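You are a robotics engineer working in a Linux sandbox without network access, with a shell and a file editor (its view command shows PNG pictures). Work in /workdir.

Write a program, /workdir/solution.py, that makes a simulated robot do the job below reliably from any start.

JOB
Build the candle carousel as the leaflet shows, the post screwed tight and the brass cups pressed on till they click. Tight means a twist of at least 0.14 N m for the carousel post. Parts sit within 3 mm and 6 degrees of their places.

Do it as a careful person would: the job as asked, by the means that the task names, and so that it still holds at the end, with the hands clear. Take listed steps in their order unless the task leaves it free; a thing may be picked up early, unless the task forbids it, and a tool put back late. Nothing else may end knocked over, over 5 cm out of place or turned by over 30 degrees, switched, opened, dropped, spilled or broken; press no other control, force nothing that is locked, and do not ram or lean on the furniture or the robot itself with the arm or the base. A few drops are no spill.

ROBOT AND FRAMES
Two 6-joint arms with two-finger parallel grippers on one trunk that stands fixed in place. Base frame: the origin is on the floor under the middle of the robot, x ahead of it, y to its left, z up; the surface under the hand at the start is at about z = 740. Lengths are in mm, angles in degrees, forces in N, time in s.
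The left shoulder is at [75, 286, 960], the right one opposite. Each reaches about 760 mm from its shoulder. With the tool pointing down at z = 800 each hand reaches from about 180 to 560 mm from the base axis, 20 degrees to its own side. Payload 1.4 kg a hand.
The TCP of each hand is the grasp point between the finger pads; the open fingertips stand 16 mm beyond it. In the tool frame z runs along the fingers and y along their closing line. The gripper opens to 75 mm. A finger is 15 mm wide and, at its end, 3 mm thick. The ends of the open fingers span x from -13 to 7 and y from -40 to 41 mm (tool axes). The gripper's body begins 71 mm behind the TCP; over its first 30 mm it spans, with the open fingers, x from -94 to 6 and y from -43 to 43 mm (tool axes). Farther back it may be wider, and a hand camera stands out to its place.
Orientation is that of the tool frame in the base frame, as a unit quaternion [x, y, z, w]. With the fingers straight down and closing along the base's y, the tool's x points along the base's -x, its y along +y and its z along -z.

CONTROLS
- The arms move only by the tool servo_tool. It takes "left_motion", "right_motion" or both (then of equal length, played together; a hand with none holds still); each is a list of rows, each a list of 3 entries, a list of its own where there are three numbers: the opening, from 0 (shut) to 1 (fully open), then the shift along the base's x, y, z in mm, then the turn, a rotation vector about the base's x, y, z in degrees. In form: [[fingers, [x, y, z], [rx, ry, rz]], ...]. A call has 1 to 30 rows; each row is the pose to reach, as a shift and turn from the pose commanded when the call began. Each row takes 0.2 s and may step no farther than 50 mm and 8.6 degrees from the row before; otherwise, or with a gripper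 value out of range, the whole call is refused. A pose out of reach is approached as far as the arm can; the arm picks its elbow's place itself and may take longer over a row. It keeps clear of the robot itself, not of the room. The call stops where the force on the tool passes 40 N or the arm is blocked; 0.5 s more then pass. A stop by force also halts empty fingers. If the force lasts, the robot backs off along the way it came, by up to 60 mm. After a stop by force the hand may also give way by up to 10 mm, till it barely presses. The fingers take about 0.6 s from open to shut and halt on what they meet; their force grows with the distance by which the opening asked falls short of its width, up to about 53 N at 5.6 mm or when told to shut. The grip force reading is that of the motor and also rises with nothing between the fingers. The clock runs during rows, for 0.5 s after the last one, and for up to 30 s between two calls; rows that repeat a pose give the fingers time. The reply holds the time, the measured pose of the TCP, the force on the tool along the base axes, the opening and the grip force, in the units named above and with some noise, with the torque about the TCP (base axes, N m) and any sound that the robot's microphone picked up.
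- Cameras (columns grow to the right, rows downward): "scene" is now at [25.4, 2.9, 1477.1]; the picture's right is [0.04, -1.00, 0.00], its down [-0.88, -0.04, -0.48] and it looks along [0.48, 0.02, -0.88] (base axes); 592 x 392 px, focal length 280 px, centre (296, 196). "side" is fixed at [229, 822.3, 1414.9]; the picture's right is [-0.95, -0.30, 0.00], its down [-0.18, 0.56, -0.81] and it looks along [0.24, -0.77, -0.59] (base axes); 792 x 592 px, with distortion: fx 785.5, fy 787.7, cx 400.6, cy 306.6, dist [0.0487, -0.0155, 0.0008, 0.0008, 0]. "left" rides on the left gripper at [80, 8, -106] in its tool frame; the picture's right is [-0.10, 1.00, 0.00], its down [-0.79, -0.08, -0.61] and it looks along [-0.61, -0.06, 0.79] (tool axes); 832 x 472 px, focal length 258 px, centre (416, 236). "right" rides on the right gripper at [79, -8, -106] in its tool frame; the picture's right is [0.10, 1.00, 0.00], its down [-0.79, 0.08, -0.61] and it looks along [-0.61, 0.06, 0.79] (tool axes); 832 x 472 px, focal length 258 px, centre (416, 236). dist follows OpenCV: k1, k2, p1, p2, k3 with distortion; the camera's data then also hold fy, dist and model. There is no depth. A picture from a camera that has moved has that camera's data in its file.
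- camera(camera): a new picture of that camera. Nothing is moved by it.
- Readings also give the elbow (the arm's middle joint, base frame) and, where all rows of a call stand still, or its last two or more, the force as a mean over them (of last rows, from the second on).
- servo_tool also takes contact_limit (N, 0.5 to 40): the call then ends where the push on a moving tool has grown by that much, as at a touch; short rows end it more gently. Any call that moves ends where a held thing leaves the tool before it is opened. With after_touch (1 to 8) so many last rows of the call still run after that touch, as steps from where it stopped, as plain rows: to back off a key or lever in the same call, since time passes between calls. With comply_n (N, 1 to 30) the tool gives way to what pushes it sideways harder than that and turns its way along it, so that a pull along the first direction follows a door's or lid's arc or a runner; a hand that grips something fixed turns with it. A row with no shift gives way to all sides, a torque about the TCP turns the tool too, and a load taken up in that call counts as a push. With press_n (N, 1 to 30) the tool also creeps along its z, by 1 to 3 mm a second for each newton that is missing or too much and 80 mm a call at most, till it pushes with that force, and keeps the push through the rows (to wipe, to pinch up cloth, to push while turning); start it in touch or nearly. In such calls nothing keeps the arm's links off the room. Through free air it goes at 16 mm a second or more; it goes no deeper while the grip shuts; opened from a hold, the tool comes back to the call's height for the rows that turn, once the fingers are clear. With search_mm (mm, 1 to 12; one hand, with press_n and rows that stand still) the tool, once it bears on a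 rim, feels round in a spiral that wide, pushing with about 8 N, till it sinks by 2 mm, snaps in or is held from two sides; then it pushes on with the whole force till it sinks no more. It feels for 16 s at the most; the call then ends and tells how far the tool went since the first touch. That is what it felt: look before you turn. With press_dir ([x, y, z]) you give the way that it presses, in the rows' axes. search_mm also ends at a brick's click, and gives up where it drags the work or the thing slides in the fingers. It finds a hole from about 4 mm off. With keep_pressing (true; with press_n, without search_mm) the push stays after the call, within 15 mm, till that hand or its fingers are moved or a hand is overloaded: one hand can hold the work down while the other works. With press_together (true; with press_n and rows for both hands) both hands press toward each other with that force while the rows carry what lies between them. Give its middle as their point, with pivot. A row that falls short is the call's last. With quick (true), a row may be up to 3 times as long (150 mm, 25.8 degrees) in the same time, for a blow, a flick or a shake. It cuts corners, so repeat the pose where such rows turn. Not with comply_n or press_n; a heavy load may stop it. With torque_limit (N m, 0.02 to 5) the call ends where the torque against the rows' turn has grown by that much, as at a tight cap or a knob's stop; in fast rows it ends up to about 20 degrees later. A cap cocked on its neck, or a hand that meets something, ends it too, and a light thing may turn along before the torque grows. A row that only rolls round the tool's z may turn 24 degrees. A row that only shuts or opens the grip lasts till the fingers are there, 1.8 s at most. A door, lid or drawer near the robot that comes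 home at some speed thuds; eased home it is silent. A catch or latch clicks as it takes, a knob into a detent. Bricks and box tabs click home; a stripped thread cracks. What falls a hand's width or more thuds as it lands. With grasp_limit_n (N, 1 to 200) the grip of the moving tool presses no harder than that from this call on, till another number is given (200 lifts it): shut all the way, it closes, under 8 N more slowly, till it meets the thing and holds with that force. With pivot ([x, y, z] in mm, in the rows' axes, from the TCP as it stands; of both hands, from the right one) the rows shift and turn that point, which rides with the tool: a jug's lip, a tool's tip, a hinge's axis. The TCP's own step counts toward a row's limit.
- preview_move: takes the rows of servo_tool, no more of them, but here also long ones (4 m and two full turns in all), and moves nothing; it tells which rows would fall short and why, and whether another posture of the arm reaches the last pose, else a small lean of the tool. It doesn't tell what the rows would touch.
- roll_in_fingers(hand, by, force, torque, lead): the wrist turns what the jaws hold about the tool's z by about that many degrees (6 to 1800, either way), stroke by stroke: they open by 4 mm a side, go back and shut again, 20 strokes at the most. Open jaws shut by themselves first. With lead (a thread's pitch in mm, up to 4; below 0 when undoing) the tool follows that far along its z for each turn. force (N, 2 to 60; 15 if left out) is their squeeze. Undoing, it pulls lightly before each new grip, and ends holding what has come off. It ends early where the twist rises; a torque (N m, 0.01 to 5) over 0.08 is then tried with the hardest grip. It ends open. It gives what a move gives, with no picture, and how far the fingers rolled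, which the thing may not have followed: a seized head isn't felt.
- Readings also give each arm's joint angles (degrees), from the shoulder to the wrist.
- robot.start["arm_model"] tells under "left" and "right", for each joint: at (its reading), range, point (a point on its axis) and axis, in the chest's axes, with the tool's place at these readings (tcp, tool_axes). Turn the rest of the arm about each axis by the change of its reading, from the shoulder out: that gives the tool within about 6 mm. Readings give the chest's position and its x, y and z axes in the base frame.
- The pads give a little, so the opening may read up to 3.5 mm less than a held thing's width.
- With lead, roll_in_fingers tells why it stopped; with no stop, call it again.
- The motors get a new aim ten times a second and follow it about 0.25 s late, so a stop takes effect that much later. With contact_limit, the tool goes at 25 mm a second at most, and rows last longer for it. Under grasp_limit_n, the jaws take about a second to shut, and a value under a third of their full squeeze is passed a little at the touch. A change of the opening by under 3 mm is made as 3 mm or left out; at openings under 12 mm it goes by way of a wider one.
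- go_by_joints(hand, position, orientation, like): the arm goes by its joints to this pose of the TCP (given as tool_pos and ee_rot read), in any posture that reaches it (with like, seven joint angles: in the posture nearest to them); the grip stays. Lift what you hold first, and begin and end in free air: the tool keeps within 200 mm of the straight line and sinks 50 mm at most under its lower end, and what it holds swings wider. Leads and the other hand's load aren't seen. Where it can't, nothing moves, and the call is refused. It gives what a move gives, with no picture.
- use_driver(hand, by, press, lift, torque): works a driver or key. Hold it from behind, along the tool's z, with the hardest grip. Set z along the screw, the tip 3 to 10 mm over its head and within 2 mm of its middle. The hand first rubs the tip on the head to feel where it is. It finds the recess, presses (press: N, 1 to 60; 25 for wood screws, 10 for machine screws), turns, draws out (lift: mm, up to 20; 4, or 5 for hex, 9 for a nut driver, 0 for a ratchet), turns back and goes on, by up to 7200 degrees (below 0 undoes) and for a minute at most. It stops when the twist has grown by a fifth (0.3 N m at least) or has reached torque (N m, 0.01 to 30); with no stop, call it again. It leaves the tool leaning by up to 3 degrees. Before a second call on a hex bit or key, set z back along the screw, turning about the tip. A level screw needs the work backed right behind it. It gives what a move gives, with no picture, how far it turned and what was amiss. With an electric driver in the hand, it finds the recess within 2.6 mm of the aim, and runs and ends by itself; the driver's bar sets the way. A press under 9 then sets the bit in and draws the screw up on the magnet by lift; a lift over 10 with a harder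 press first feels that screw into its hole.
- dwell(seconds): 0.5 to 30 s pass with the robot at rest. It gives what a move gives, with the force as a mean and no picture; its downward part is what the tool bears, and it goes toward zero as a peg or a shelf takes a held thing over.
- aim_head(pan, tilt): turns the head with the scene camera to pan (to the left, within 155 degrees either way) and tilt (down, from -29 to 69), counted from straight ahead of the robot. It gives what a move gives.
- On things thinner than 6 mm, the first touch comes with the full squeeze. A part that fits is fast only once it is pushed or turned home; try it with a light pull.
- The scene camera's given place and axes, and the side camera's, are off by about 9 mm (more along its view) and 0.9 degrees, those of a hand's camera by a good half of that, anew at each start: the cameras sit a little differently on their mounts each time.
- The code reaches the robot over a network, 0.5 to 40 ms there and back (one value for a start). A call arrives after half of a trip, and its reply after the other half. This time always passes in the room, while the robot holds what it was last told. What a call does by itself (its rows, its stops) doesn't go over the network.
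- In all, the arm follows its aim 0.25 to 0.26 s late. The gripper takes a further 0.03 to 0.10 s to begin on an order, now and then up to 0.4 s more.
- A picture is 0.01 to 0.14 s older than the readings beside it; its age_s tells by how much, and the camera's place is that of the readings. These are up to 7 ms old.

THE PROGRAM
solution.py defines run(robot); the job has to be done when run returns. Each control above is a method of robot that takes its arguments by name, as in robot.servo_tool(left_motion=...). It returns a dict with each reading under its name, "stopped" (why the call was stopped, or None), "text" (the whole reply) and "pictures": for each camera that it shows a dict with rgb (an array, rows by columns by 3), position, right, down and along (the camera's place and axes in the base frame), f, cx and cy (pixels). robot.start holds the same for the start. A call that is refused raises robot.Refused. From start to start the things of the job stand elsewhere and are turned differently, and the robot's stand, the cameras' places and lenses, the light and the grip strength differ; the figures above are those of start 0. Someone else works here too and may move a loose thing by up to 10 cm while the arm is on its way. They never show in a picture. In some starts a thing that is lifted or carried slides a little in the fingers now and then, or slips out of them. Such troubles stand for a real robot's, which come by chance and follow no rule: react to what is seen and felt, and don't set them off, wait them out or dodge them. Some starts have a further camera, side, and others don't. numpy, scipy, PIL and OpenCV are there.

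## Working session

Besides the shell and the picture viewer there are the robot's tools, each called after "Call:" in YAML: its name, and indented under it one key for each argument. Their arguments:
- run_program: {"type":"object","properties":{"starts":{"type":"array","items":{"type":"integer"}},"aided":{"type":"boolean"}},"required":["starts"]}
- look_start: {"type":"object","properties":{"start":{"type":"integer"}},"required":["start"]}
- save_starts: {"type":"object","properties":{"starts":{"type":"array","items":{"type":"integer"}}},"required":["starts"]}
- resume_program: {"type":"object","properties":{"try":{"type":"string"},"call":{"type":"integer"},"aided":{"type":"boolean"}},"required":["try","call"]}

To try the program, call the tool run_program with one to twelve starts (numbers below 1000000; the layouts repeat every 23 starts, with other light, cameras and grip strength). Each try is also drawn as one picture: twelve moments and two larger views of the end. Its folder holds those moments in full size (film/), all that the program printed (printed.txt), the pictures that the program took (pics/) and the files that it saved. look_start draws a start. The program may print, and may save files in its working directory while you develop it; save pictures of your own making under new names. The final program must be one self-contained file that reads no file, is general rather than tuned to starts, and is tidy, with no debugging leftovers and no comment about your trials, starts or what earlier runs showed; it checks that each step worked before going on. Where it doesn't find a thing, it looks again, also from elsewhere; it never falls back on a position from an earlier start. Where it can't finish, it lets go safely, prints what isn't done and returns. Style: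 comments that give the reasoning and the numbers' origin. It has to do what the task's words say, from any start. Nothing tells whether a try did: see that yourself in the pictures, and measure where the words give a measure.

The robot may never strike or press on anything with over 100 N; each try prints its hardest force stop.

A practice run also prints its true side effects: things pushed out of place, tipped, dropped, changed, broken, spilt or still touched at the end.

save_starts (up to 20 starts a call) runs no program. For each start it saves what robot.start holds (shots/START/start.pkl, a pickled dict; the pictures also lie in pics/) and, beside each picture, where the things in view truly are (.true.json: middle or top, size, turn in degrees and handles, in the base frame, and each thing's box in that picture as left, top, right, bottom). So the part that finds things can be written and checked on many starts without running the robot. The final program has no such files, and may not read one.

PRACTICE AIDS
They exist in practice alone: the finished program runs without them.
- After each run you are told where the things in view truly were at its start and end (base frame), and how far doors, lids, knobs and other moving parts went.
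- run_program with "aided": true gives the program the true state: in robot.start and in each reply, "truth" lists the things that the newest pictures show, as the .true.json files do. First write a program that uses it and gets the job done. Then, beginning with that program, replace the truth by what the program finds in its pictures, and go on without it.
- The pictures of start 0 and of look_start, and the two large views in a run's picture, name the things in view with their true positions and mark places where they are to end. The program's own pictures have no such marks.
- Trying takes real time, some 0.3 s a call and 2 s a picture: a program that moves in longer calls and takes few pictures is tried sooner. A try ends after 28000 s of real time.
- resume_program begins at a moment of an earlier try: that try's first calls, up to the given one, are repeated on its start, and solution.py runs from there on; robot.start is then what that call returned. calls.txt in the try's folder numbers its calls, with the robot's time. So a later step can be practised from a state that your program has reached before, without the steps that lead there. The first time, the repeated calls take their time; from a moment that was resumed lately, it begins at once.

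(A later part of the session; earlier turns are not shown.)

```bash
cd /workdir; cat src/i_bench.py src/j_handle.py
```

```text
# ---------------------------------------------------------------------------------------------
# Looking over the table and moving about it
# ---------------------------------------------------------------------------------------------

# TCP, yaw and pitch from which the left camera sees its half of the table and the middle, each
# place from several sides. The right arm mirrors them.
TABLE_VIEWS = [((260, 380, 965), 0, -8), ((260, 170, 965), 0, -8), ((290, 20, 945), -70, 0),
               ((470, 100, 940), -25, 10), ((500, 330, 940), 0, 10), ((430, 400, 940), -80, 0),
               ((380, 100, 940), 55, 0)]
PARKED = ((230, 430, 980), 25, 5)


def view_posture(arm, view):
    position, yaw, pitch = view
    return inverse(arm.side, tool_pose(np.multiply(position, [1, arm.side, 1]),
                                       yaw * arm.side, pitch))[0]


def views_of(arm, point, count, height=935):
    """Postures, as unlike each other as can be, in which the camera sees a point well."""
    poses = []
    for yaw, pitch, roll, across, up in itertools.product(
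            range(-120, 121, 20), (0, 15, 30), (-25, 0, 25), (-0.6, 0, 0.6), (0.25, 0.5)):
        pose = tool_pose([0, 0, height], yaw, pitch, roll)
        eye = pose @ arm.mount
        ray = unit(eye[:3, :3] @ [across, -up, 1])
        pose[:2, 3] = point[:2] - (eye[:3, 3] + ray * (TABLE + 20 - eye[2, 3]) / ray[2])[:2]
        if ray[2] < -0.6 and 270 < pose[0, 3] < 560 and pose[1, 3] * arm.side > -150:
            poses.append(pose)
    postures, slack = inverse(arm.side, np.reshape(poses, (-1, 4, 4)))
    postures, weight = postures[slack > 8], np.array([1, 1, 1, 1, 1, 0.4])
    if len(postures) <= count:
        return list(postures)
    chosen = [np.abs((postures - postures.mean(0)) * weight).sum(1).argmax()]
    while len(chosen) < count:
        chosen.append(norm((postures[:, None] - postures[chosen]) * weight).min(1).argmax())
    return sorted(postures[chosen], key=lambda posture: -posture[5])


def cover(shot, shape, poses):
    """For each pose, how well a shape covers its colour in a picture, from -1 to 1."""
    def share(points):
        uv = shot.project(np.c_[points, np.ones(len(points))] @ poses[:, :3].swapaxes(1, 2))
        seen = sample(shot.hidden, uv) == 0
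        return (shot.colour(shape.colour, uv) * seen).sum(1) / (seen.sum(1) + 1)

    return share(shape.core) - share(shape.halo)


def best_overlap(shot, shape, poses):
    return poses[cover(shot, shape, poses).argmax()]


def hang(arm, part):
    """How far the fingers, or the part in them, reach below the TCP."""
    lowest = apply(arm.pose @ part.held, part.shape.corners)[:, 2].min() if part else np.inf
    return max(16, arm.pose[2, 3] - lowest)


ROTOR = ("hub", "vane")


class Bench:
    """The two arms, and what is known of the table."""

    def __init__(self, robot):
        self.arms = [Arm(robot, name) for name in ("left", "right")]
        self.base = shift([0, 0, TABLE])
        self.clutter, self.bare = np.zeros((0, 3)), None
        self.parts = []
        self.fallen = set()  # the kinds of which a part may have fallen
        self.busy = list(self.arms)  # those that are not parked

    def built(self, name=None):
        return [p for p in self.parts if p.seat and name in (None, p.kind.name)]

    def loose(self, name):
        return [p for p in self.parts if not p.seat and p.kind.name == name]

    def free_seats(self, name):
        bearer, homes = FITS[name][:2]
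        taken = [(part.seat.bearer, part.seat.number) for part in self.built(name)]
        return [Seat(self, name, b, k) for b in (self.built(bearer) if bearer else [None])
                for k in range(len(homes)) if (b, k) not in taken]

    def ways(self, name):
        return list(itertools.product(self.arms, GRASPS[name]))

    def room(self, *without, rotor=False):
        without += tuple(arm.load for arm in self.arms)
        return Room(self.clutter, self.base, [p for p in self.parts if p not in without], rotor)

    def on(self, bearer):
        return bearer.pose if bearer else self.base

    def set_base(self, pose):
        self.base = pose
        for part in sorted(self.built(), key=lambda part: list(KINDS).index(part.kind.name)):
            part.pose = self.on(part.seat.bearer) @ part.home

    def park(self, arm):
        if arm in self.busy:
            self.go(arm, view_posture(arm, PARKED), over=170)
            self.busy.remove(arm)

    def go(self, arm, posture, over=95):
        load = arm.load and apply(arm.load.held, arm.load.shape.skin[:150])
        stopped = arm.follow(route(arm, posture, self.room(), load, over))
        if stopped:
            raise Trouble(f"the {arm.name} arm was stopped on its way: {stopped}")

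    def travel(self, arm, posture, over=95):
        """Only one arm at a time is over the table, so they never meet."""
        for other in self.arms:
            if other is not arm:
                self.park(other)
        if arm not in self.busy:
            self.busy.append(arm)
        self.go(arm, posture, over)

    def pictures(self, arm, postures):
        shots = []
        for posture in postures:
            lowest = TABLE + (229 if self.built("hub") else 170) + hang(arm, arm.load)
            self.travel(arm, raised(arm, posture, lowest)[-1], over=170)
            shots.append(arm.look())
            if arm.load:
                shots[-1].hidden[shots[-1].mask(arm.load.shape, arm.pose @ arm.load.held, 12) > 0] = 1
        return shots

    def overview(self, arm, round_):
        """One hand's pictures of the table, each round from slightly different places."""
        aside = [*polar(25 * (round_ > 0), 137 * round_), 0]
        return self.pictures(arm, [view_posture(arm, (np.add(position, aside), yaw, pitch))
                                   for position, yaw, pitch in TABLE_VIEWS])

    def first_look(self, round_):
        """Calibrates both arms and surveys the table."""
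        shots = []
        for arm in self.arms:
            arm.errors, arm.mounts = Arm.TYPICAL, []
            own = self.overview(arm, round_)
            find_mount(arm, own)
            shots += [arm.place(shot) for shot in own]
            shots += self.pictures(arm, views_of(arm, spot_base(shots)[:3, 3], 5 + round_ % 3))
        self.base = calibrate(self.arms, shots)
        self.take_stock(shots)

    def look_again(self, round_):
        shots = []
        for arm in sorted(self.arms, key=lambda arm: arm not in self.busy):
            shots += self.overview(arm, round_)
        self.find_base(shots)
        self.take_stock(shots)

    def group(self, bearer=None):
        """The base, or a part on it, with all that it bears; the rotor turns by itself.

        Of a vane only the bar counts, since the play of its slot moves the blade by millimetres.
        """
        others = [(VANE.sunk(13, 27) if part.shape is VANE else part.showing,
                   inv(self.on(bearer)) @ part.pose) for part in self.built()
                  if (part.seat.bearer is bearer if bearer else part.kind.name not in ROTOR)]
        if bearer:
            return Group(bearer.shape, others)
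        taken = [cup.seat.number for cup in self.built("cup")]
        return Group(BASE, others + [(PIN, shift([*pin, 20])) for k, pin in enumerate(PINS)
                                     if k not in taken])

    def find_base(self, shots):
        """Finds the base with all that is built on it, wherever it has been put."""
        spot = spot_base(shots)
        middle = spot[:3, 3] + 20 * Z
        shots = sorted((s for s in shots if s.sees(s.project([middle]))[0]),
                       key=lambda s: norm(s.eye[:3, 3] - middle))[:5]
        group = self.group()
        spot = Fit(shots, RIM, spot, [20, 20, 0.5, 0.1, 0.1, 0.1], (16, 11, 7, 5, 3)).pose
        turns = np.arange(-180, 180, 2)
        poses = np.array([spot @ turn((heading(self.base[:, 0]) + a) * Z) for a in turns])
        # Of turns that look alike, the least is taken.
        merit = sum(cover(shot, shape, poses @ at) for shot in shots for shape, at in group.others)
        fit = Fit(shots, group, poses[(merit - np.abs(turns) / 180 * len(shots) / 2).argmax()],
                  [5, 5, 0.5, 0.1, 0.1, 4])
        if fit.share < 0.35:
            raise Trouble("the base is not in sight")
        self.set_base(fit.pose)
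        for hub in self.built("hub"):
            group = self.group(hub)
            poses = np.array([hub.pose @ turn(a * Z) for a in turns])
            merit = sum(cover(shot, shape, poses @ at) for shot in shots for shape, at in group.others)
            start = poses[(merit - np.abs(turns) / 180 * len(shots) / 2).argmax()]
            start = start if group.others else best_turn(shots, HUB, start, 60)
            pose = Fit(shots, group, start, [1, 1, 1, 1, 1, 4]).pose
            hub.home = inv(hub.seat.bearer.pose) @ pose
            self.set_base(self.base)

    def take_stock(self, shots):
        """Finds all loose parts and everything that is in the way."""
        survey = Survey(shots)
        for part in self.built():
            # Empty seats score under -0.3; a part in the rotor's shade may score as low as -0.1.
            bearer, least = part.seat.bearer, 0 if part.kind.name in ROTOR else -0.45
            if bearer and not bearer.seat or survey.presence(part.shape, part.pose) < least:
                print(f"a {part.kind.name} has left its seat")
                part.seat = None
                self.fallen.add(part.kind.name)
        old, self.parts = self.parts, self.built() + [arm.load for arm in self.arms if arm.load]
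        for name, kind in KINDS.items():
            missing = kind.count - sum(part.kind is kind for part in self.parts)
            found = survey.find(kind, [part.pose for part in self.built(name)],
                                [seat.pose for seat in self.free_seats(name)],
                                name in self.fallen) if missing else []
            for pose in found[:missing]:
                self.parts.append(Part(kind, pose))
                for other in old:
                    if other.kind is kind and overlap(kind, pose, other.pose):
                        self.parts[-1].failures = other.failures
        self.clutter, self.bare = map_clutter(shots, [(BASE, self.base)] + [
            (p.shape, p.pose) for p in self.parts if not any(p is arm.load for arm in self.arms)])


# ---------------------------------------------------------------------------------------------
# Taking and putting
# ---------------------------------------------------------------------------------------------

def hover(arm, tool, wanted):
    """The posture that far out from a tool pose, or as far out as the arm reaches."""
    postures, slack = arm.solve(np.array([lifted(tool, d) for d in np.arange(0, wanted + 1, 5.0)]))
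    return postures[max(np.argmin(np.r_[slack, 0] > 1) - 1, 0)]


def spun_like(kind, pose, other):
    """A round part's pose, turned about its own axis to match another."""
    return pose @ turn(heading((inv(pose) @ other)[:, 0]) * Z) if kind.round else pose


class Hands(Bench):
    def sight(self, shot, part, wide):
        """Updates a loose part's pose from a close picture."""
        prior, upright = part.pose, part.kind.round and abs(part.pose[2, 2]) > 0.98
        lean = 0.3 if upright else 4
        fit = Fit([shot], part.showing, prior, [3, 3, 1.5, lean, lean, 4], (6, 4, 3, 2))
        if wide and fit.share < 0.9:
            about = apply(prior, part.shape.middle)
            start = best_overlap(shot, part.shape, np.array([
                twist([x, y, 0, 0, 0, yaw], about) @ prior for x in range(-15, 16, 3)
                for y in range(-15, 16, 3) for yaw in ([0] if upright else range(-16, 17, 4))]))
            fit = max(fit, Fit([shot], part.showing, start, [6, 6, 1.5, lean, lean, 6]),
                      key=lambda fit: fit.share)
        if fit.share < 0.45:
            raise Trouble(f"a {part.kind.name} is not where it was")
        part.pose = fit.pose

    def take(self, leg):
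        arm, part, grasp = leg.arm, leg.part, leg.grasp
        tool = inv(part.pose) @ leg.take
        arm.opening = grasp.opening
        self.travel(arm, hover(arm, leg.take, 75))
        self.sight(arm.look(), part, True)
        if arm.solve(part.pose @ tool)[1] < -2:
            raise Trouble(f"a {part.kind.name} lies beyond the reach of this grasp")
        arm.follow([hover(arm, part.pose @ tool, 60)])
        arm.move(lifted(part.pose @ tool, 14), contact_limit=20)
        self.sight(arm.look(), part, False)
        arm.settle(lifted(part.pose @ tool, 14), (1.5, 1.5, 4))
        arm.lean(gap(part.pose @ tool, arm.pose)[:3], rows=5, contact_limit=20)
        arm.settle(part.pose @ tool, (1.2, 1.2, 1.5))
        # The pads centre the part and square it; only what lies along them stays as it was.
        offset = gap(inv(arm.pose) @ part.pose, inv(tool), apply(tool, PAD))
        part.held = twist(offset * [1, 0, 1, 0, 1, 0], PAD) @ grasp.squaring @ inv(tool)
        part.gripped = part.hung = part.held
        arm.grip(0, 15 if grasp.loose else 30)
        if abs(arm.width - grasp.width) > 4 + 2 * grasp.loose or arm.width < 1:
            raise Trouble(f"the fingers closed to {arm.width:.1f} mm on a {part.kind.name}")
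        arm.load, arm.load_width, part.choice = part, arm.width, leg.choice
        arm.move(shift(30 * Z) @ arm.pose)

    def feel_held(self, shot, part, sunk=-1, loose=False):
        """Updates how the part lies in the fingers, in which it may have slid.

        One picture hardly tells how far away it is. So each fit starts anew from how it was
        gripped, and errors along the line of sight don't add up. Once its foot is out of sight,
        the fit starts from how it hung before that.
        """
        prior, shape = shot.tool @ (part.hung if sunk > 0 else part.gripped), part.shape.sunk(sunk)
        fit = Fit([shot], shape, prior, [0.8, 0.5, 0.8, 0.7, 2, 0.7], (5, 3, 2, 2),
                  shot.tool @ part.held, shot.tool)
        if fit.share < 0.7:
            slips = [twist([x, 0, z, 0, pitch, 0], PAD) for x in range(-6, 7, 2)
                     for z in range(-4, 11, 2) for pitch in range(-24, 25, 4)]
            if loose:
                slips += [turn([roll, pitch, yaw], PAD) for roll in range(-30, 31, 6)
                          for pitch in range(-24, 25, 4) for yaw in range(-16, 17, 4)]
            slid = best_overlap(shot, shape, shot.tool @ np.array(slips) @ part.held)
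            spread = [3, 2, 4, 12, 8, 8] if loose else [3, 0.5, 4, 1, 6, 1]
            other = max((Fit([shot], shape, prior, spread, start=start, axes=shot.tool)
                         for start in (slid, fit.pose)), key=lambda fit: fit.share)
            if other.share > fit.share + 0.12:
                fit, part.gripped = other, inv(shot.tool) @ other.pose
        part.held = inv(shot.tool) @ fit.pose
        if sunk <= 0:
            part.hung = part.held

    def find_seat(self, shot, bearer, wide):
        """Updates the base and the part that bears a seat."""
        load = shot.arm.load
        held = (shot.mask(load.shape, shot.tool @ load.held, 1) if load
                else np.zeros(shot.hidden.shape, np.uint8))
        rotor = sum(shot.mask(p.shape, p.pose, 2) for p in self.built("hub") + self.built("vane"))
        fit = Fit([shot], self.group(), self.base, [2, 2, 2, 0.3, 0.3, 1], (4, 3, 2),
                  covered=[held + rotor])
        if wide or fit.share < 0.62:
            fit = max(fit, Fit([shot], self.group(), self.base, [5, 5, 3, 0.5, 0.5, 3],
                               (16, 11, 7, 4, 3, 2), covered=[held + rotor]),
                      key=lambda fit: fit.share)
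        if fit.share < 0.4:
            raise Trouble("the base is not where it was")
        self.set_base(fit.pose)
        if bearer:
            # The hub spins on its spindle, and rocks on it by about 3 degrees.
            spins = bearer.shape is HUB
            spread = [2, 2, 1.5, 2, 2, 5] if spins else [0.7, 0.7, 0.5, 0.5, 0.5, 0.1]
            prior = spun_like(bearer.kind, bearer.seat.pose, bearer.pose)
            fits = [Fit([shot], self.group(bearer), start, spread, (5, 3, 2), covered=[held])
                    for start in [prior] + spins * [best_turn([shot], HUB, prior, 60)]]
            fit = max(fits, key=lambda fit: fit.share)
            if fit.share < 0.35:
                raise Trouble(f"the {bearer.kind.name} is not where it was")
            bearer.home = inv(self.on(bearer.seat.bearer)) @ fit.pose
            self.set_base(self.base)

    def target(self, leg, height):
        """The tool pose in which the held part is that far above its goal."""
        part = leg.part
        goal = leg.seat.pose if leg.seat else leg.goal
        return shift(height * Z) @ spun_like(part.kind, goal, leg.put @ part.held) @ inv(part.held)

    def miss(self, leg):
        """How far the held part is from its home."""
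        return (leg.arm.pose @ leg.part.held - leg.seat.pose)[:3, 3]

    def observe(self, leg, wide=False):
        """A new picture of part and seat; returns how far the part is from its home."""
        shot = leg.arm.look()
        sunk = leg.seat.hides - (shot.tool @ leg.part.held - leg.seat.pose)[2, 3]
        self.feel_held(shot, leg.part, sunk + 1 if sunk > 2 and leg.seat.hides > 0 else -1)
        self.find_seat(shot, leg.seat.bearer, wide)
        return self.miss(leg)

    def let_go(self, leg):
        arm = leg.arm
        arm.grip(min(leg.grasp.width + 10, 75))
        self.back_out(arm)

    def back_out(self, arm, distance=40):
        arm.move(arm.tool(hover(arm, arm.pose, distance)), 0.3)

    def set_down(self, leg):
        arm, part = leg.arm, leg.part
        self.travel(arm, hover(arm, self.target(leg, 0), 35))
        self.feel_held(arm.look(), part)
        arm.move(self.target(leg, 10))
        lead = arm.lead
        arm.lean(gap(self.target(leg, -7), arm.pose)[2] * Z, rows=6)
        arm.relax(lead)
        part.pose = shift((arm.pose @ part.held - leg.goal)[:3, 3] * [1, 1, 0]) @ leg.rest
        self.let_go(leg)

    def slide_in(self, leg, miss, aside):
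        """Lowers the part onto its seat and nudges it till it is in; returns whether it is.

        Friction makes a move miss by about a mm, which is more than the chamfers forgive. So
        the part may land on the rim, and is then slid towards the hole, barely pushing. The hub
        would spin away under a sliding vane, so that is lifted and put down anew instead.
        """
        arm, seat = leg.arm, leg.seat
        lag = gap(arm.aim, arm.reading)[:3]
        deepest_lag = lag[2] - 7
        way, down = np.r_[aside - miss[:2], 0], (miss[2] - seat.depth + 2.5) * Z
        arm.lean(way - down / 3, way - down)
        pushed_at = np.inf
        for step in range(9):
            miss = self.miss(leg)
            if step % 3 == 2 or miss[2] < seat.inside or seat.spins:
                miss = self.observe(leg)
            if miss[2] < seat.inside:
                return True
            if miss[2] > seat.depth + 1:  # still in the air, held up by the joints' friction
                lag[2] = np.clip(gap(arm.aim, arm.reading)[2], deepest_lag, lag[2])
            push = gap(arm.aim, arm.reading)[:3] - lag
            way = np.r_[aside - miss[:2] + polar(0.8 * (step > 2), 137 * step), 0]
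            if miss[2] < min(seat.depth - 3.2, pushed_at - 0.7):
                pushed_at = miss[2]
                arm.lean(-5 * Z - push * [0.5, 0.5, 1])
                continue
            pushed_at = np.inf
            if miss[2] > seat.depth + 1 and lag[2] > deepest_lag and norm(way) < 1.5:
                arm.lean(0.6 * way - 3 * Z)
            elif seat.spins:
                arm.lean(12 * Z + 0.6 * way, 0.6 * way - np.clip(2.5 + push[2], -2, 3) * Z)
            else:
                # It takes a lead of 1.5 mm to break the friction of the joints and the rim.
                ahead = max(push @ unit(way), 0) * (step > 0) + norm(way) / 2 + 1.5
                arm.lean(min(ahead, 8) * unit(way) - 2 * Z - push)
        return self.miss(leg)[2] < seat.inside and self.observe(leg)[2] < seat.inside

    def insert(self, leg):
        """Brings the held part home in its seat, and stops pushing."""
        arm, depth = leg.arm, leg.seat.depth
        self.travel(arm, hover(arm, self.target(leg, 0), depth + 35))
        self.observe(leg, True)
        # What the pictures leave open lies along the line of sight; later tries shift that way.
        for farther in (0, 0, 1.5, -1.5, 3, -3):
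            arm.move(self.target(leg, depth + 8), 0.3)
            miss = self.observe(leg)
            lead, snaps = arm.lead, arm.snaps
            sight = unit((leg.seat.pose - arm.pose @ arm.mount)[:2, 3])
            home = self.slide_in(leg, miss, farther * sight) and self.press(leg, lead, snaps)
            arm.relax(lead)
            if home:
                return
            arm.lean((depth + 20 - self.miss(leg)[2]) * Z, rows=5)
            self.observe(leg, True)
        raise Trouble(f"a {leg.part.kind.name} does not go into its seat")

    def press(self, leg, lead, snaps):
        """Pushes a part home; a cup straight down, harder and harder till it snaps."""
        arm = leg.arm
        if leg.part.kind.name != "cup":
            for _ in range(3):
                left = self.miss(leg)[2]
                if left < 2 or arm.lean(-min(left + 1, 6) * Z):
                    break
            return True
        arm.grip(0)
        floating, foot = arm.posture + lead, (arm.pose @ leg.part.held)[:3, 3]
        for newtons in range(12, 45, 4):
            stopped = arm.follow([floating + arm.spring(-newtons * Z, foot)], 0.3)
            if stopped or arm.snaps > snaps:
                break
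        return arm.snaps > snaps
```

```bash
cd /workdir; cat src/k_job.py
```

```text
# ---------------------------------------------------------------------------------------------
# The job
# ---------------------------------------------------------------------------------------------

PATIENCE = 36  # steps without a further part built in; a step that goes wrong counts thrice


class Builder(Hands):
    def __init__(self, robot):
        super().__init__(robot)
        self.refused = robot.Refused
        self.tight = self.slid = False
        self.last = None  # the part that was carried last

    def hemmed_in(self, vane):
        """Whether the finished rotor would be in the way of lifting a loose vane."""
        room = self.room(vane, rotor=True)
        return (stances(self.ways("vane"), vane.kind, [vane.pose], room)[0].min() > 2.5
                or norm(apply(vane.pose, VANE.corners)[:, :2] - self.base[:2, 3]).min() < 124)

    def plan(self, name):
        """The cheapest next carry; parts are only set down on the way if that is much easier."""
        seats = self.free_seats(name)
        parts = [arm.load for arm in self.arms if arm.load] or self.loose(name)
        if not parts:
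            raise Trouble(f"no loose {name} is in sight")
        groups = [parts]
        if name == "vane" and not self.built("vane") and len(parts) > 1:
            groups.insert(0, [vane for vane in parts if self.hemmed_in(vane)])
        for parts in filter(None, groups):
            direct = parts is groups[-1] or len(parts) == 1
            leg = min((Leg(self, part, seats, False, direct) for part in parts), key=lambda leg: leg.cost)
            # The nearest parts go first, which makes room for setting down the others.
            for part in sorted(parts, key=lambda part: part.failures.sum() * 100
                               + part.pose[0, 3] * (part is not self.last)):
                if leg.cost > 4.5:
                    leg = min(leg, Leg(self, part, seats, True, direct), key=lambda leg: leg.cost)
                if leg.cost < 16:
                    break
            if np.isfinite(leg.cost):
                return leg
        raise Trouble(f"no hand can bring a {name} to its seat")

    def rotor_turn(self):
        """By how much to turn the rotor so that a free slot is easy to reach; 0 if one is."""
        hub, room = self.built("hub")[0], self.room(*self.built("vane"))
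        ways = [(arm, grasp) for arm, grasp in self.ways("vane") if grasp.awkward < 2]
        angles = np.arange(-180, 180, 10)
        poses = [hub.pose @ turn(a * Z) @ seat.home for a in angles for seat in self.free_seats("vane")]
        costs = stances(ways, KINDS["vane"], poses, room)[0]
        costs = (costs + [grasp.awkward for _, grasp in ways]).reshape(len(angles), -1)
        # The rotor doesn't stop exactly, so the angles next to the chosen one have to do as well.
        safe = ndimage.maximum_filter1d(costs, 3, axis=0, mode="wrap").min(1)
        best = (safe + np.abs(angles) / 60).argmin()
        return angles[best] * (costs[angles == 0].min() > safe[best] + Leg.EFFORT)

    def turn_rotor(self, angle):
        """Turns the rotor as far that way as a hand can, with a vane between its open fingers."""
        hub, room = self.built("hub")[0], self.room(*self.built("vane"))
        # The fingers go 5 mm, or 10 degrees, before they touch the bar.
        turns = np.array([turn(np.sign(angle) * a * Z) for a in range(0, abs(angle) + 11, 5)])
        options = []
        for arm, vane, grasp in itertools.product(self.arms, self.built("vane"), GRASPS["vane"][:12]):
            costs = stance_costs(arm, hub.pose @ turns @ vane.seat.home @ grasp.pose, grasp, room)
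            count = np.argmax(np.r_[costs, np.inf] > 1.5)
            options.append((count - grasp.cost - grasp.awkward / 8, count, arm, vane, grasp))
        _, count, arm, vane, grasp = max(options, key=lambda option: option[0])
        if count < 4:
            return False
        arm.opening = grasp.opening
        self.travel(arm, hover(arm, vane.pose @ grasp.pose, 50))
        for height in (18, 2):
            self.find_seat(arm.look(), hub, True)
            arm.move(shift(height * Z) @ vane.pose @ grasp.pose, 0.3)
        tools = shift(2 * Z) @ hub.pose @ turns[:count] @ vane.seat.home @ grasp.pose
        arm.follow(arm.solve(tools)[0], 0.3)
        hub.home = hub.home @ turns[count - 3]
        self.set_base(self.base)
        self.back_out(arm)
        self.find_seat(arm.look(), hub, True)
        return True

    def base_shift(self):
        """A free way, of 40 mm at the most, for a base with seats too near or too far; or None."""
        middle = self.base[:3, 3]
        wanted = np.clip(np.clip(middle[0], 330, 430) - middle[0], -38, 38)
        things = np.vstack([self.clutter] + [apply(part.pose, part.shape.skin)
                                             for part in self.parts if not part.seat])
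        ways = box(wanted * np.array([1, 0.75, 0.5]), (0, -12, 12), (0,))
        return next((way for way in ways
                     if abs(wanted) > 25 and norm((things - middle - way)[:, :2]).min() > 110), None)

    def slide_base(self, arm):
        """With open fingers round the post: makes that shift, once. Returns whether it did."""
        way = self.base_shift()
        if self.slid or way is None:
            return False
        self.slid, lead, start = True, arm.lead, arm.pose
        arm.grip(0, 40)
        arm.move(shift(way) @ start, 0.15)
        arm.relax(lead)
        arm.grip(45)
        self.set_base(shift((arm.pose - start)[:3, 3] * [1, 1, 0]) @ self.base)
        self.find_seat(arm.look(), None, True)
        return True

    def screw(self, post):
        """Turns the post home, stroke by stroke."""
        spins = np.array([turn(a * Z) for a in range(180, -181, -4)])
        room, options = self.room(post), []
        for arm, grasp in itertools.product(self.arms, GRASPS["post"][2:8]):
            tools = shift(post.pose[:3, 3]) @ spins @ grasp.pose
            postures, slack = arm.solve(tools)
            good = ((slack > 5) & (arm.solve(lifted(tools, 35))[1] > 0)
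                    & (room.clearance(arm, postures, 45) > 10))
            runs, count = ndimage.label(good)
            options += [((runs == k).sum() - 10 * grasp.cost + postures[runs == k, 2].min() / 10,
                         arm, tools[runs == k]) for k in range(1, count + 1)]
        if not options:
            raise Trouble("no hand can turn the post")
        _, arm, tools = max(options, key=lambda option: option[0])
        first = post.pose[:3, 3].copy()

        def arc(sink=0.0, back=0.0):
            """A stroke round the post; `back` of what the base has drifted is undone on the way."""
            drift = post.pose[:3, 3] - first
            return arm.solve(np.array([shift(drift * [1 - b, 1 - b, 1] - sink * Z) @ tool for b, tool
                                       in zip(np.linspace(0, back, len(tools)), tools)]))[0]

        def thread_left():
            shot = arm.look()
            self.find_seat(shot, None, True)
            fit = Fit([shot], POST, post.pose, [0.5, 0.5, 3, 0.5, 0.5, 1], (5, 3, 2))
            post.home = shift((inv(self.base) @ fit.pose)[2, 3] * Z)
            self.set_base(self.base)
            return post.home[2, 3] - 20

        arm.opening = 45
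        self.travel(arm, hover(arm, tools[0], 60))
        thread_left()
        arm.move(arm.tool(arc()[0]))
        left = thread_left()
        for _ in range(30):
            arm.settle(arm.tool(arc()[0]), (1, 1, 3))
            lead = arm.lead
            arm.grip(0, 40)
            arm.follow(arc(12)[:1])
            stopped = arm.follow(arc(13, 0.5), 1.0 if left > 1.3 else 0.6, torque_limit=0.25)
            arm.relax(lead)
            arm.grip(45)
            arm.follow(arc()[:np.abs(arc() - arm.posture).sum(1).argmin() + 1][::-1])
            left = thread_left()
            if stopped and "torque" in stopped and left < 0.8:
                post.home = post.seat.home = shift(20 * Z)
                self.set_base(self.base)
                self.tight = not self.slide_base(arm)  # sliding calls for one more stroke
                arm.opening = 75
                return self.back_out(arm, 60)
        raise Trouble("the post does not get tight")

    def carry(self, leg):
        arm, part = leg.arm, leg.part
        self.last = part
        part.failures[leg.choice] += 3  # stays only if this carry goes wrong
        fallen = self.fallen.copy()
        if not arm.load:
            self.take(leg)
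        self.fallen.add(part.kind.name)
        if leg.grasp.loose:  # the part may have turned in the fingers, which calls for a new plan
            self.feel_held(arm.look(), part, loose=True)
            leg = self.plan(part.kind.name)
        if not leg.seat:
            self.set_down(leg)
        elif not self.install(leg):
            return
        part.failures[leg.choice] -= 3
        self.fallen = fallen

    def install(self, leg):
        arm, part = leg.arm, leg.part
        self.insert(leg)
        part.seat, part.home = leg.seat, leg.seat.home
        if part.kind.name == "vane":
            part.home = part.home @ DROOP
        if part.kind.name == "hub":
            part.home = inv(leg.seat.bearer.pose) @ spun_like(part.kind, leg.seat.pose,
                                                              arm.pose @ part.held)
        self.set_base(self.base)
        self.let_go(leg)
        return self.check(arm.look(), part)

    def check(self, shot, part):
        """Whether a part that has been let go sits at its home; if not, it counts as loose."""
        self.find_seat(shot, part.seat.bearer, False)
        fit = Fit([shot], part.showing, part.pose, [0.5, 0.5, 4, 2, 2, 2], (6, 4, 3, 2))
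        off = gap(fit.pose, part.pose)
        if fit.share > 0.35 and off[2] < 2.8 and norm(off[3:5]) < 7:
            return True
        part.seat, part.pose = None, fit.pose
        if fit.share < 0.6:
            raise Trouble(f"a {part.kind.name} is not in its seat")
        return False

    def retreat(self):
        """Stops pushing, frees fingers that hold no part, and rises out of whatever is near."""
        for arm in self.busy if self.parts else []:
            arm.relax(0)
            if not arm.load and arm.opening == 0:
                arm.grip(min(arm.width + 12, 75))
            self.back_out(arm, 30)

    def next_kind(self):
        held = [arm.load.kind.name for arm in self.arms if arm.load]
        return next(iter(held + [name for name, kind in KINDS.items()
                                 if len(self.built(name)) < kind.count]), None)

    def step(self):
        if self.built("post") and not self.tight:
            return self.screw(self.built("post")[0])
        if self.next_kind() == "vane" and self.built("vane") and not any(a.load for a in self.arms):
            angle = self.rotor_turn()
            if angle and self.turn_rotor(angle):
                return None
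        return self.carry(self.plan(self.next_kind()))

    def build(self):
        """Works till a last look confirms that all is built, or till it gets no further."""
        troubles, most, idle, sure = 0, 0, 0, False
        while idle < PATIENCE:
            try:
                if not sure:
                    self.retreat()
                    if self.bare is None:
                        self.first_look(troubles)
                    else:
                        self.look_again(troubles)
                    if not self.next_kind():
                        return
                self.step()
                sure = bool(self.next_kind())
            except (Trouble, self.refused) as trouble:
                print("Trouble:", trouble)
                troubles, idle, sure = troubles + 1, idle + 2, False
            most, idle = (len(self.built()), 0) if len(self.built()) > most else (most, idle + 1)

    def stand_back(self):
        """Sets down what is still held, and takes both hands away."""
        for arm in sorted(self.arms, key=lambda arm: not arm.load):
            try:
                if arm.load:
                    self.retreat()
                    self.set_down(Leg(self, arm.load, [], True))
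                self.park(arm)
            except (Trouble, self.refused) as trouble:
                print("Trouble:", trouble)


def run(robot):
    builder = Builder(robot)
    try:
        builder.build()
    finally:
        builder.stand_back()
    lacking = [f"{kind.count - len(builder.built(name))} x {name}" for name, kind in KINDS.items()
               if len(builder.built(name)) < kind.count] + ["tightening the post"] * (not builder.tight)
    print("Not done: " + ", ".join(lacking) if lacking else "The carousel is built.")
```

View /workdir/start0/pics/000_scene.png

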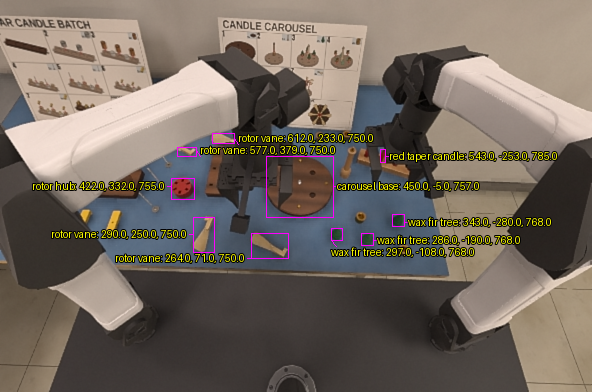

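```bash
cd /workdir; cat off.py ts.py fl.py t4.py tr.sh lg.py vp.py; ls runs | tail -30; df -h /workdir | tail -1
```

```text
"development only: offline look at checkpoints"
import dev,main,numpy as np,glob,time
from main import *
def ck(run,k,n):
    j=dev.load(f'/workdir/runs/{int(run):03d}_start{k}/ck_{n}.pkl'); j.__class__=main.Builder; return j
def desc(p):
    up=p[2,:3]; return '(%.0f,%.0f,%.0f) yaw %.0f up %s'%(*p[:3,3],heading(p[:,0]),np.round(up,1))
def plot(j,extra=(),path='v/a.png',scale=1.3):
    "top view: x up, y left"
    W,H=int(1300*scale),int(640*scale); im=np.full((H,W,3),60,np.uint8); f=lambda p:np.int32(np.c_[(650-np.atleast_2d(p)[:,1])*scale,(780-np.atleast_2d(p)[:,0])*scale])
    if j.bare is not None:
        for q in f(CORNER+CELL*np.argwhere(j.bare)): cv2.circle(im,tuple(q),3,(110,90,70),-1)
    c=j.clutter[j.clutter[:,2].argsort()]
    for p,q in zip(c,f(c)): v=int(min(255,90+(p[2]-740)*1.5)); cv2.circle(im,tuple(q),3,(v,v,v),-1)
    cv2.circle(im,tuple(f(j.base[:3,3])[0]),int(100*scale),(40,70,120),-1)
    col=dict(post=(120,170,220),tree=(0,200,0),cup=(0,220,255),candle=(0,0,255),hub=(60,60,220),vane=(170,230,250))
    def sh(shape,pose,c,t=-1):
        for pc in shape.pieces:
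            h=cv2.convexHull(f(apply(pose,pc))); cv2.fillConvexPoly(im,h,c) if t<0 else cv2.polylines(im,[h],True,c,t)
    for p in j.parts: sh(p.shape,p.pose,col[p.kind.name])
    for shape,pose,c in extra: sh(shape,pose,c,1)
    if path: cv2.imwrite(path,im)
    return im
def first(k):
    "the newest first-look checkpoint of a layout"
    f=sorted(g for g in glob.glob(f'/workdir/runs/*_start{k}/ck_50.pkl'))[-1]; j=dev.load(f); j.__class__=main.Builder
    for a in j.arms: a.reading=forward(a.side,view_posture(a,PARKED))
    return j
"development only: short trace: python ts.py RUN START.. ; shows only what is out of the ordinary"
import sys,re
for k in sys.argv[2:]:
    out=[]
    for l in open(f'runs/{int(sys.argv[1]):03d}_start{k}/trace.txt'):
        w=l.split(); tries=l.count('[ ')-('screw' in l or 'chk [ ' in l)*l.count('chk [ ') ; tries=len(re.findall(r' \[ -?\d+\.\d,',l))
        if w[1] in('stock',): out.append('%s:stock%s'%(w[0],''.join(re.findall(r" [a-z]{2}[1-9]|\(.*?\)",l)))); continue
        if w[1] in('screw','turn','TROUBLE'): out.append(w[0]+':'+re.sub(r'\s+',' ',' '.join(w[1:]))[:60]) if w[1]!='turn' or abs(float(w[2])-float(w[-1]))>15 else 0; continue
        t=re.search('TROUBLE (.*)|LOOSE',l); n=len(re.findall(r"\d,-?\d+\.\d(?: |$|')",l))
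        if t or tries>1 or int(w[3])>=(48 if w[1]=='vane' else 19): out.append('%s:%s%s%s%s%s%s'%(w[0],w[1][:2],w[2],w[3],w[4][0],'x%d'%tries if tries>1 else '',' !'+(t.group(1) or 'LOOSE')[:40] if t else ''))
    print(k,' | '.join(out))
"development only: python fl.py RUN START:N .. ; the last picture of the step that begins at call N, with its fits"
import sys,see,main,numpy as np,vw,cv2
from off import desc
ims=[];lab=[]
for a in sys.argv[2:]:
    k,n=a.split(':'); D=see.opened(sys.argv[1],k); n=int(n); nxt=min([m for m in D['marks'] if m>n]+[1e9])
    s=[s for s in D['shots'] if n<s['n']<=nxt and s['tag']!='pictures'][-1]; f=s['fits'][-1]; S=see.shot(s); f0=[g for g in s['fits'] if g['shape']==f['shape']][0]
    print(a,s['n'],s['tag'],f['shape'],'%.2f'%f['share'],desc(f0['prior']),main.gap(f['pose'],f0['prior']))
    ims.append(see.draw(S,[(getattr(main,f['shape']),f0['prior'])],(170,125),1.3,main.apply(f0['prior'],getattr(main,f['shape']).middle))); lab.append(a)
vw.montage(ims,3,'v/a.png',lab)
import pickle,sys,numpy as np,main
for k in sys.argv[2:]:
    d=pickle.load(open(f'/workdir/runs/{int(sys.argv[1]):03d}_start{k}/dev.pkl','rb')); out=[]; L={n:(a,r) for n,_,a,r in d['log']}
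    for s in d['shots']:
        if s['tag']=='thread_left':
            b=[f for f in s['fits'] if f['shape']=='BASE'][-1]['pose']; p=[f for f in s['fits'] if f['shape']=='POST'][-1]['pose']
            st=[L[n][1]['stopped'] for n in range(s['n']-6,s['n']) if 'torque_limit' in L[n][0]]
            out.append('%d(%.0f,%.0f|%.0f)h%.1f%s'%(s['n'],b[0,3],b[1,3],main.heading(b[:,0]),p[2,3]-b[2,3]-20,'*'+st[0].split()[3] if st and st[0] else ''))
    print(k,*out)
# development only: tr.sh RUN START [from] [lines] : compact trace
sed -E "s/ -?[0-9.]+,-?[0-9.]+,(-?[0-9]+)\.[0-9]'?/ \1/g; s/ chk \[[^]]*\]//; s/ po0| tr0| cu0| ca0| hu0//g" runs/$(printf %03d $1)_start$2/trace.txt | awk -v a=${3:-0} '$1>=a' | cut -c1-${5:-150} | head -${4:-100}
"development only: python lg.py RUN START from to"
import sys,see,numpy as np,main
D=see.opened(*sys.argv[1:3]); a,b=map(int,sys.argv[3:5])
for n,name,k,r in D['log']:
    if a<=n<=b and name!='camera':
        h=k.get('hand') or ('left' if 'left_motion' in k else 'right'); rows=k.get(h+'_motion'); extra=[l for l in r['text'].split('\n') if not l.startswith(('left_','right_','left j','right j','clock','chest','head'))]
        print(n,h[0],name[:5] if not rows else '%dx o%.0f %s'%(len(rows),rows[-1][0]*75,np.array(rows[-1][1])),{x:v for x,v in k.items() if 'motion' not in x and x not in('press_dir','hand')} or '','t%.1f'%r['clock'],np.array(r[h+'_tool_pos']),'F',np.array(r[h+'_contact_force']),'Mz',r[h+'_moment'][2],'w',r[h+'_gripper_width'],' | '.join(extra)[:int(sys.argv[5]) if len(sys.argv)>5 else 200])
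"development only: plays the whole plan offline from a first_look checkpoint"
from off import *
import sys,re
def play(k,run=None,n=50,routes=True):
    j=ck(run,k,n) if run else first(k); j.last=None; out=[]; t0=time.time(); j.tight=True
    for a in j.arms: a.reading=forward(a.side,view_posture(a,PARKED))
    for it in range(70):
        name=j.next_kind()
        if not name: break
        if name=='vane' and j.built('vane'):
            a=j.rotor_turn()
            if a: hub=j.built('hub')[0]; hub.home=hub.home@turn(a*Z); j.set_base(j.base); out.append('T%d'%a)
        try: leg=j.plan(name)
        except Trouble as t: out.append(str(t)); break
        p=leg.part; j.last=p; bad=''
        if routes:
          try:
            arm=leg.arm; arm.opening=leg.grasp.opening; q=hover(arm,leg.take,75); route(arm,q,j.room()); keep=arm.reading; bad='a'
            arm.reading=forward(arm.side,arm.solve(shift(30*Z)@leg.take)[0]); held=inv(leg.take)@p.pose
            q=hover(arm,leg.put,45); route(arm,q,j.room(p),apply(held,p.shape.skin[:150])); bad=''
          except Trouble: bad='!route'+bad
          arm.reading=forward(arm.side,view_posture(arm,PARKED))
        out.append('%s%s%d%s%.1f%s'%(name[:2] if name!='vane' else 'v%d'%[q for q in j.parts if q.kind is p.kind].index(p),leg.arm.name[0],leg.choice%len(GRASPS[name]),'=' if leg.seat else '>',leg.cost,bad))
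        if leg.seat: p.seat,p.home=leg.seat,leg.seat.home; j.set_base(j.base)
        else: p.pose=leg.rest
        if leg.seat and name=='post':
            p.home=shift(20*Z); w=j.base_shift(); j.set_base(j.base if w is None else shift(w)@j.base); out+=[] if w is None else ['S%d,%d'%tuple(w[:2])]
    print(k,np.int32(j.base[:2,3]),' '.join(o for o in out if not re.match(r'.*=[23]\.\d$',o)),'%.0fs'%(time.time()-t0),flush=True); return j
if __name__=='__main__':
    for a in sys.argv[1:]: play(*a.split(':'))
028_start4
029_start2
030_start4
031_start4
032_start2
033_start1
033_start10
033_start3
033_start7
033_start8
033_start9
034_start10
034_start11
034_start12
034_start13
034_start14
034_start16
034_start9
035_start15
035_start17
035_start18
035_start19
035_start20
035_start21
035_start22
036_start1
036_start13
036_start17
036_start19
036_start6
/dev/vda        252G  7.2G   74G   9% /
```

```bash
cd /workdir; export OMP_NUM_THREADS=1 OPENBLAS_NUM_THREADS=1; python t4.py 36 1 6 13 17 19; python ts.py 36 1 6 13 17 19
```

```text
1 92(449,-7|-0)h5.4 94(451,-5|-0)h5.0 102(451,-6|-2)h4.5 109(453,-6|-2)h3.9 116(453,-6|-4)h3.3 126(454,-5|-4)h2.8 135(455,-6|-5)h2.1 142(460,-7|-10)h1.6 151(462,-8|-13)h1.1 162(464,-10|-16)h0.6 172(459,-17|-26)h0.1 182(460,-16|-27)h-0.0*3 191(457,-16|-25)h-0.1 193(458,-15|-25)h-0.1 202(456,-18|-25)h-0.1*3
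6 72(469,-96|2)h5.8 74(470,-96|2)h5.5 84(470,-97|2)h4.7 94(470,-97|2)h3.9 103(471,-97|2)h3.2 113(471,-97|2)h2.4 123(470,-98|2)h1.6 132(471,-97|2)h0.8 139(471,-96|2)h0.3*24 147(456,-98|2)h0.5 149(457,-97|2)h0.3 156(456,-97|5)h0.2*3
13 91(447,-102|0)h5.9 93(449,-102|-0)h5.4 104(448,-103|0)h4.5 113(449,-103|-0)h3.7 124(449,-102|0)h2.9 133(449,-102|-0)h2.1 143(449,-102|0)h1.3 154(449,-103|-0)h0.6 162(449,-103|2)h0.2*19
17 79(499,43|-0)h5.3 81(499,44|0)h4.8 90(499,43|-1)h4.4 100(503,44|-4)h3.6 109(507,44|-8)h3.2 119(510,42|-11)h2.7 127(510,42|-12)h2.1 135(511,40|-13)h1.5 143(511,40|-13)h1.0 151(515,38|-16)h0.5 161(517,36|-20)h0.0 169(520,37|-23)h-0.2*13 177(507,40|-22)h-0.0 179(506,40|-22)h-0.2 187(506,38|-22)h-0.2*3
19 77(280,39|2)h5.9 79(281,39|2)h5.7 88(279,38|2)h5.1 99(279,39|2)h4.3 108(280,39|2)h3.6 117(280,39|2)h2.7 127(280,39|2)h1.9 136(279,38|2)h1.3 143(280,39|2)h0.8*24 151(293,40|0)h0.5 153(293,41|0)h0.5 161(293,41|2)h0.4*3
1 50:stock po1 tr4 cu4 ca4 hu1 va6 | 89:screw [ 9.3 -7.3 -25. ] | 188:screw [-2. -2.9 0.1] | 375:cur5=x4 | 458:cur6=x2 | 550:car5=x2 | 600:car23> | 664:val102> | 683:val5=x2 | 774:var5=x2 | 929:turn -130 True got -79 | 966:var15> !row 1 steps farther than a row can; noth | 1009:stock va1 | 1081:stock
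6 50:stock po1 tr4 cu4 ca4 hu1 va6 | 70:screw [-12.8 0.7 0.7] | 145:screw [-1. 0.5 2.6] | 500:val175> | 517:val169> | 536:var3= !a vane is not where it was | 573:stock va6 | 588:var3=x2 | 779:val72> | 817:var3=x2 | 891:var4=x2 | 968:stock
13 50:stock po1 tr4 cu4 ca4 hu1 va6('cup', 100) | 89:screw [-0.4 -0.2 2.2] | 188:trr3= !a tree slipped out of the right hand | 229:stock tr3 cu4 ca4 hu1 va6('tree', 101)('cup', 102) | 253:trr6=x2 | 415:cur4= !a cup is not where it was | 451:stock cu2 ca4 hu1 va6 | 481:cur19> | 662:val173> | 749:var2= !the fingers closed to 0.0 mm on a vane | 794:stock va5 | 877:val10> !a vane lies beyond the reach of this gra | 911:stock va3 | 1023:val11> !a vane is not where it was | 1060:stock va1 | 1060:val9> !a vane is not where it was | 1097:stock va1 | 1097:TROUBLE no hand can bring a vane to its seat | 1128:stock va1 | 1209:stock
17 50:stock po1 tr4 cu4 ca4 hu1 va6 | 76:screw [ 8.3 -5. -21.7] | 175:screw [1.2 1.1 0.4] | 237:trr22> | 279:trr20> | 359:cul5=x2 | 412:cur5=x4 | 496:cur7= !a cup is not where it was | 532:stock cu1 ca4 hu1 va6 | 532:cur6= !a cup is not where it was | 569:stock cu1 ca4 hu1 va6 | 569:cur19> | 591:cur7=x4 | 712:car24> | 842:val5=x2 | 1050:TROUBLE no hand can bring a vane to its seat | 1081:stock va1 | 1081:TROUBLE no hand can bring a vane to its seat | 1112:stock va1 | 1112:TROUBLE no hand can bring a vane to its seat | 1143:stock va1 | 1143:TROUBLE no hand can bring a vane to its seat | 1174:stock va1 | 1174:TROUBLE no hand can bring a vane to its seat | 1205:stock va1 | 1205:TROUBLE no hand can bring a vane to its seat
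19 50:stock po1 tr4 cu4 ca4 hu1 va6 | 74:screw [15.2 2. -0.5] | 149:screw [-1.3 -0.7 1.1] | 318:cul5=x4 | 400:cur1> !a cup slipped out of the right hand | 443:stock cu1 ca4 hu1 va6 | 443:cur2=x4 | 600:car3=x2 | 640:hur4= !a hub is not where it was | 676:stock hu1 va6 | 717:val69> | 811:var3= !a vane lies beyond the reach of this gra | 845:stock va4 | 907:val2= !the fingers closed to 5.7 mm on a vane | 952:stock va3 | 952:val174> | 1071:var3=x4 | 1197:stock
```

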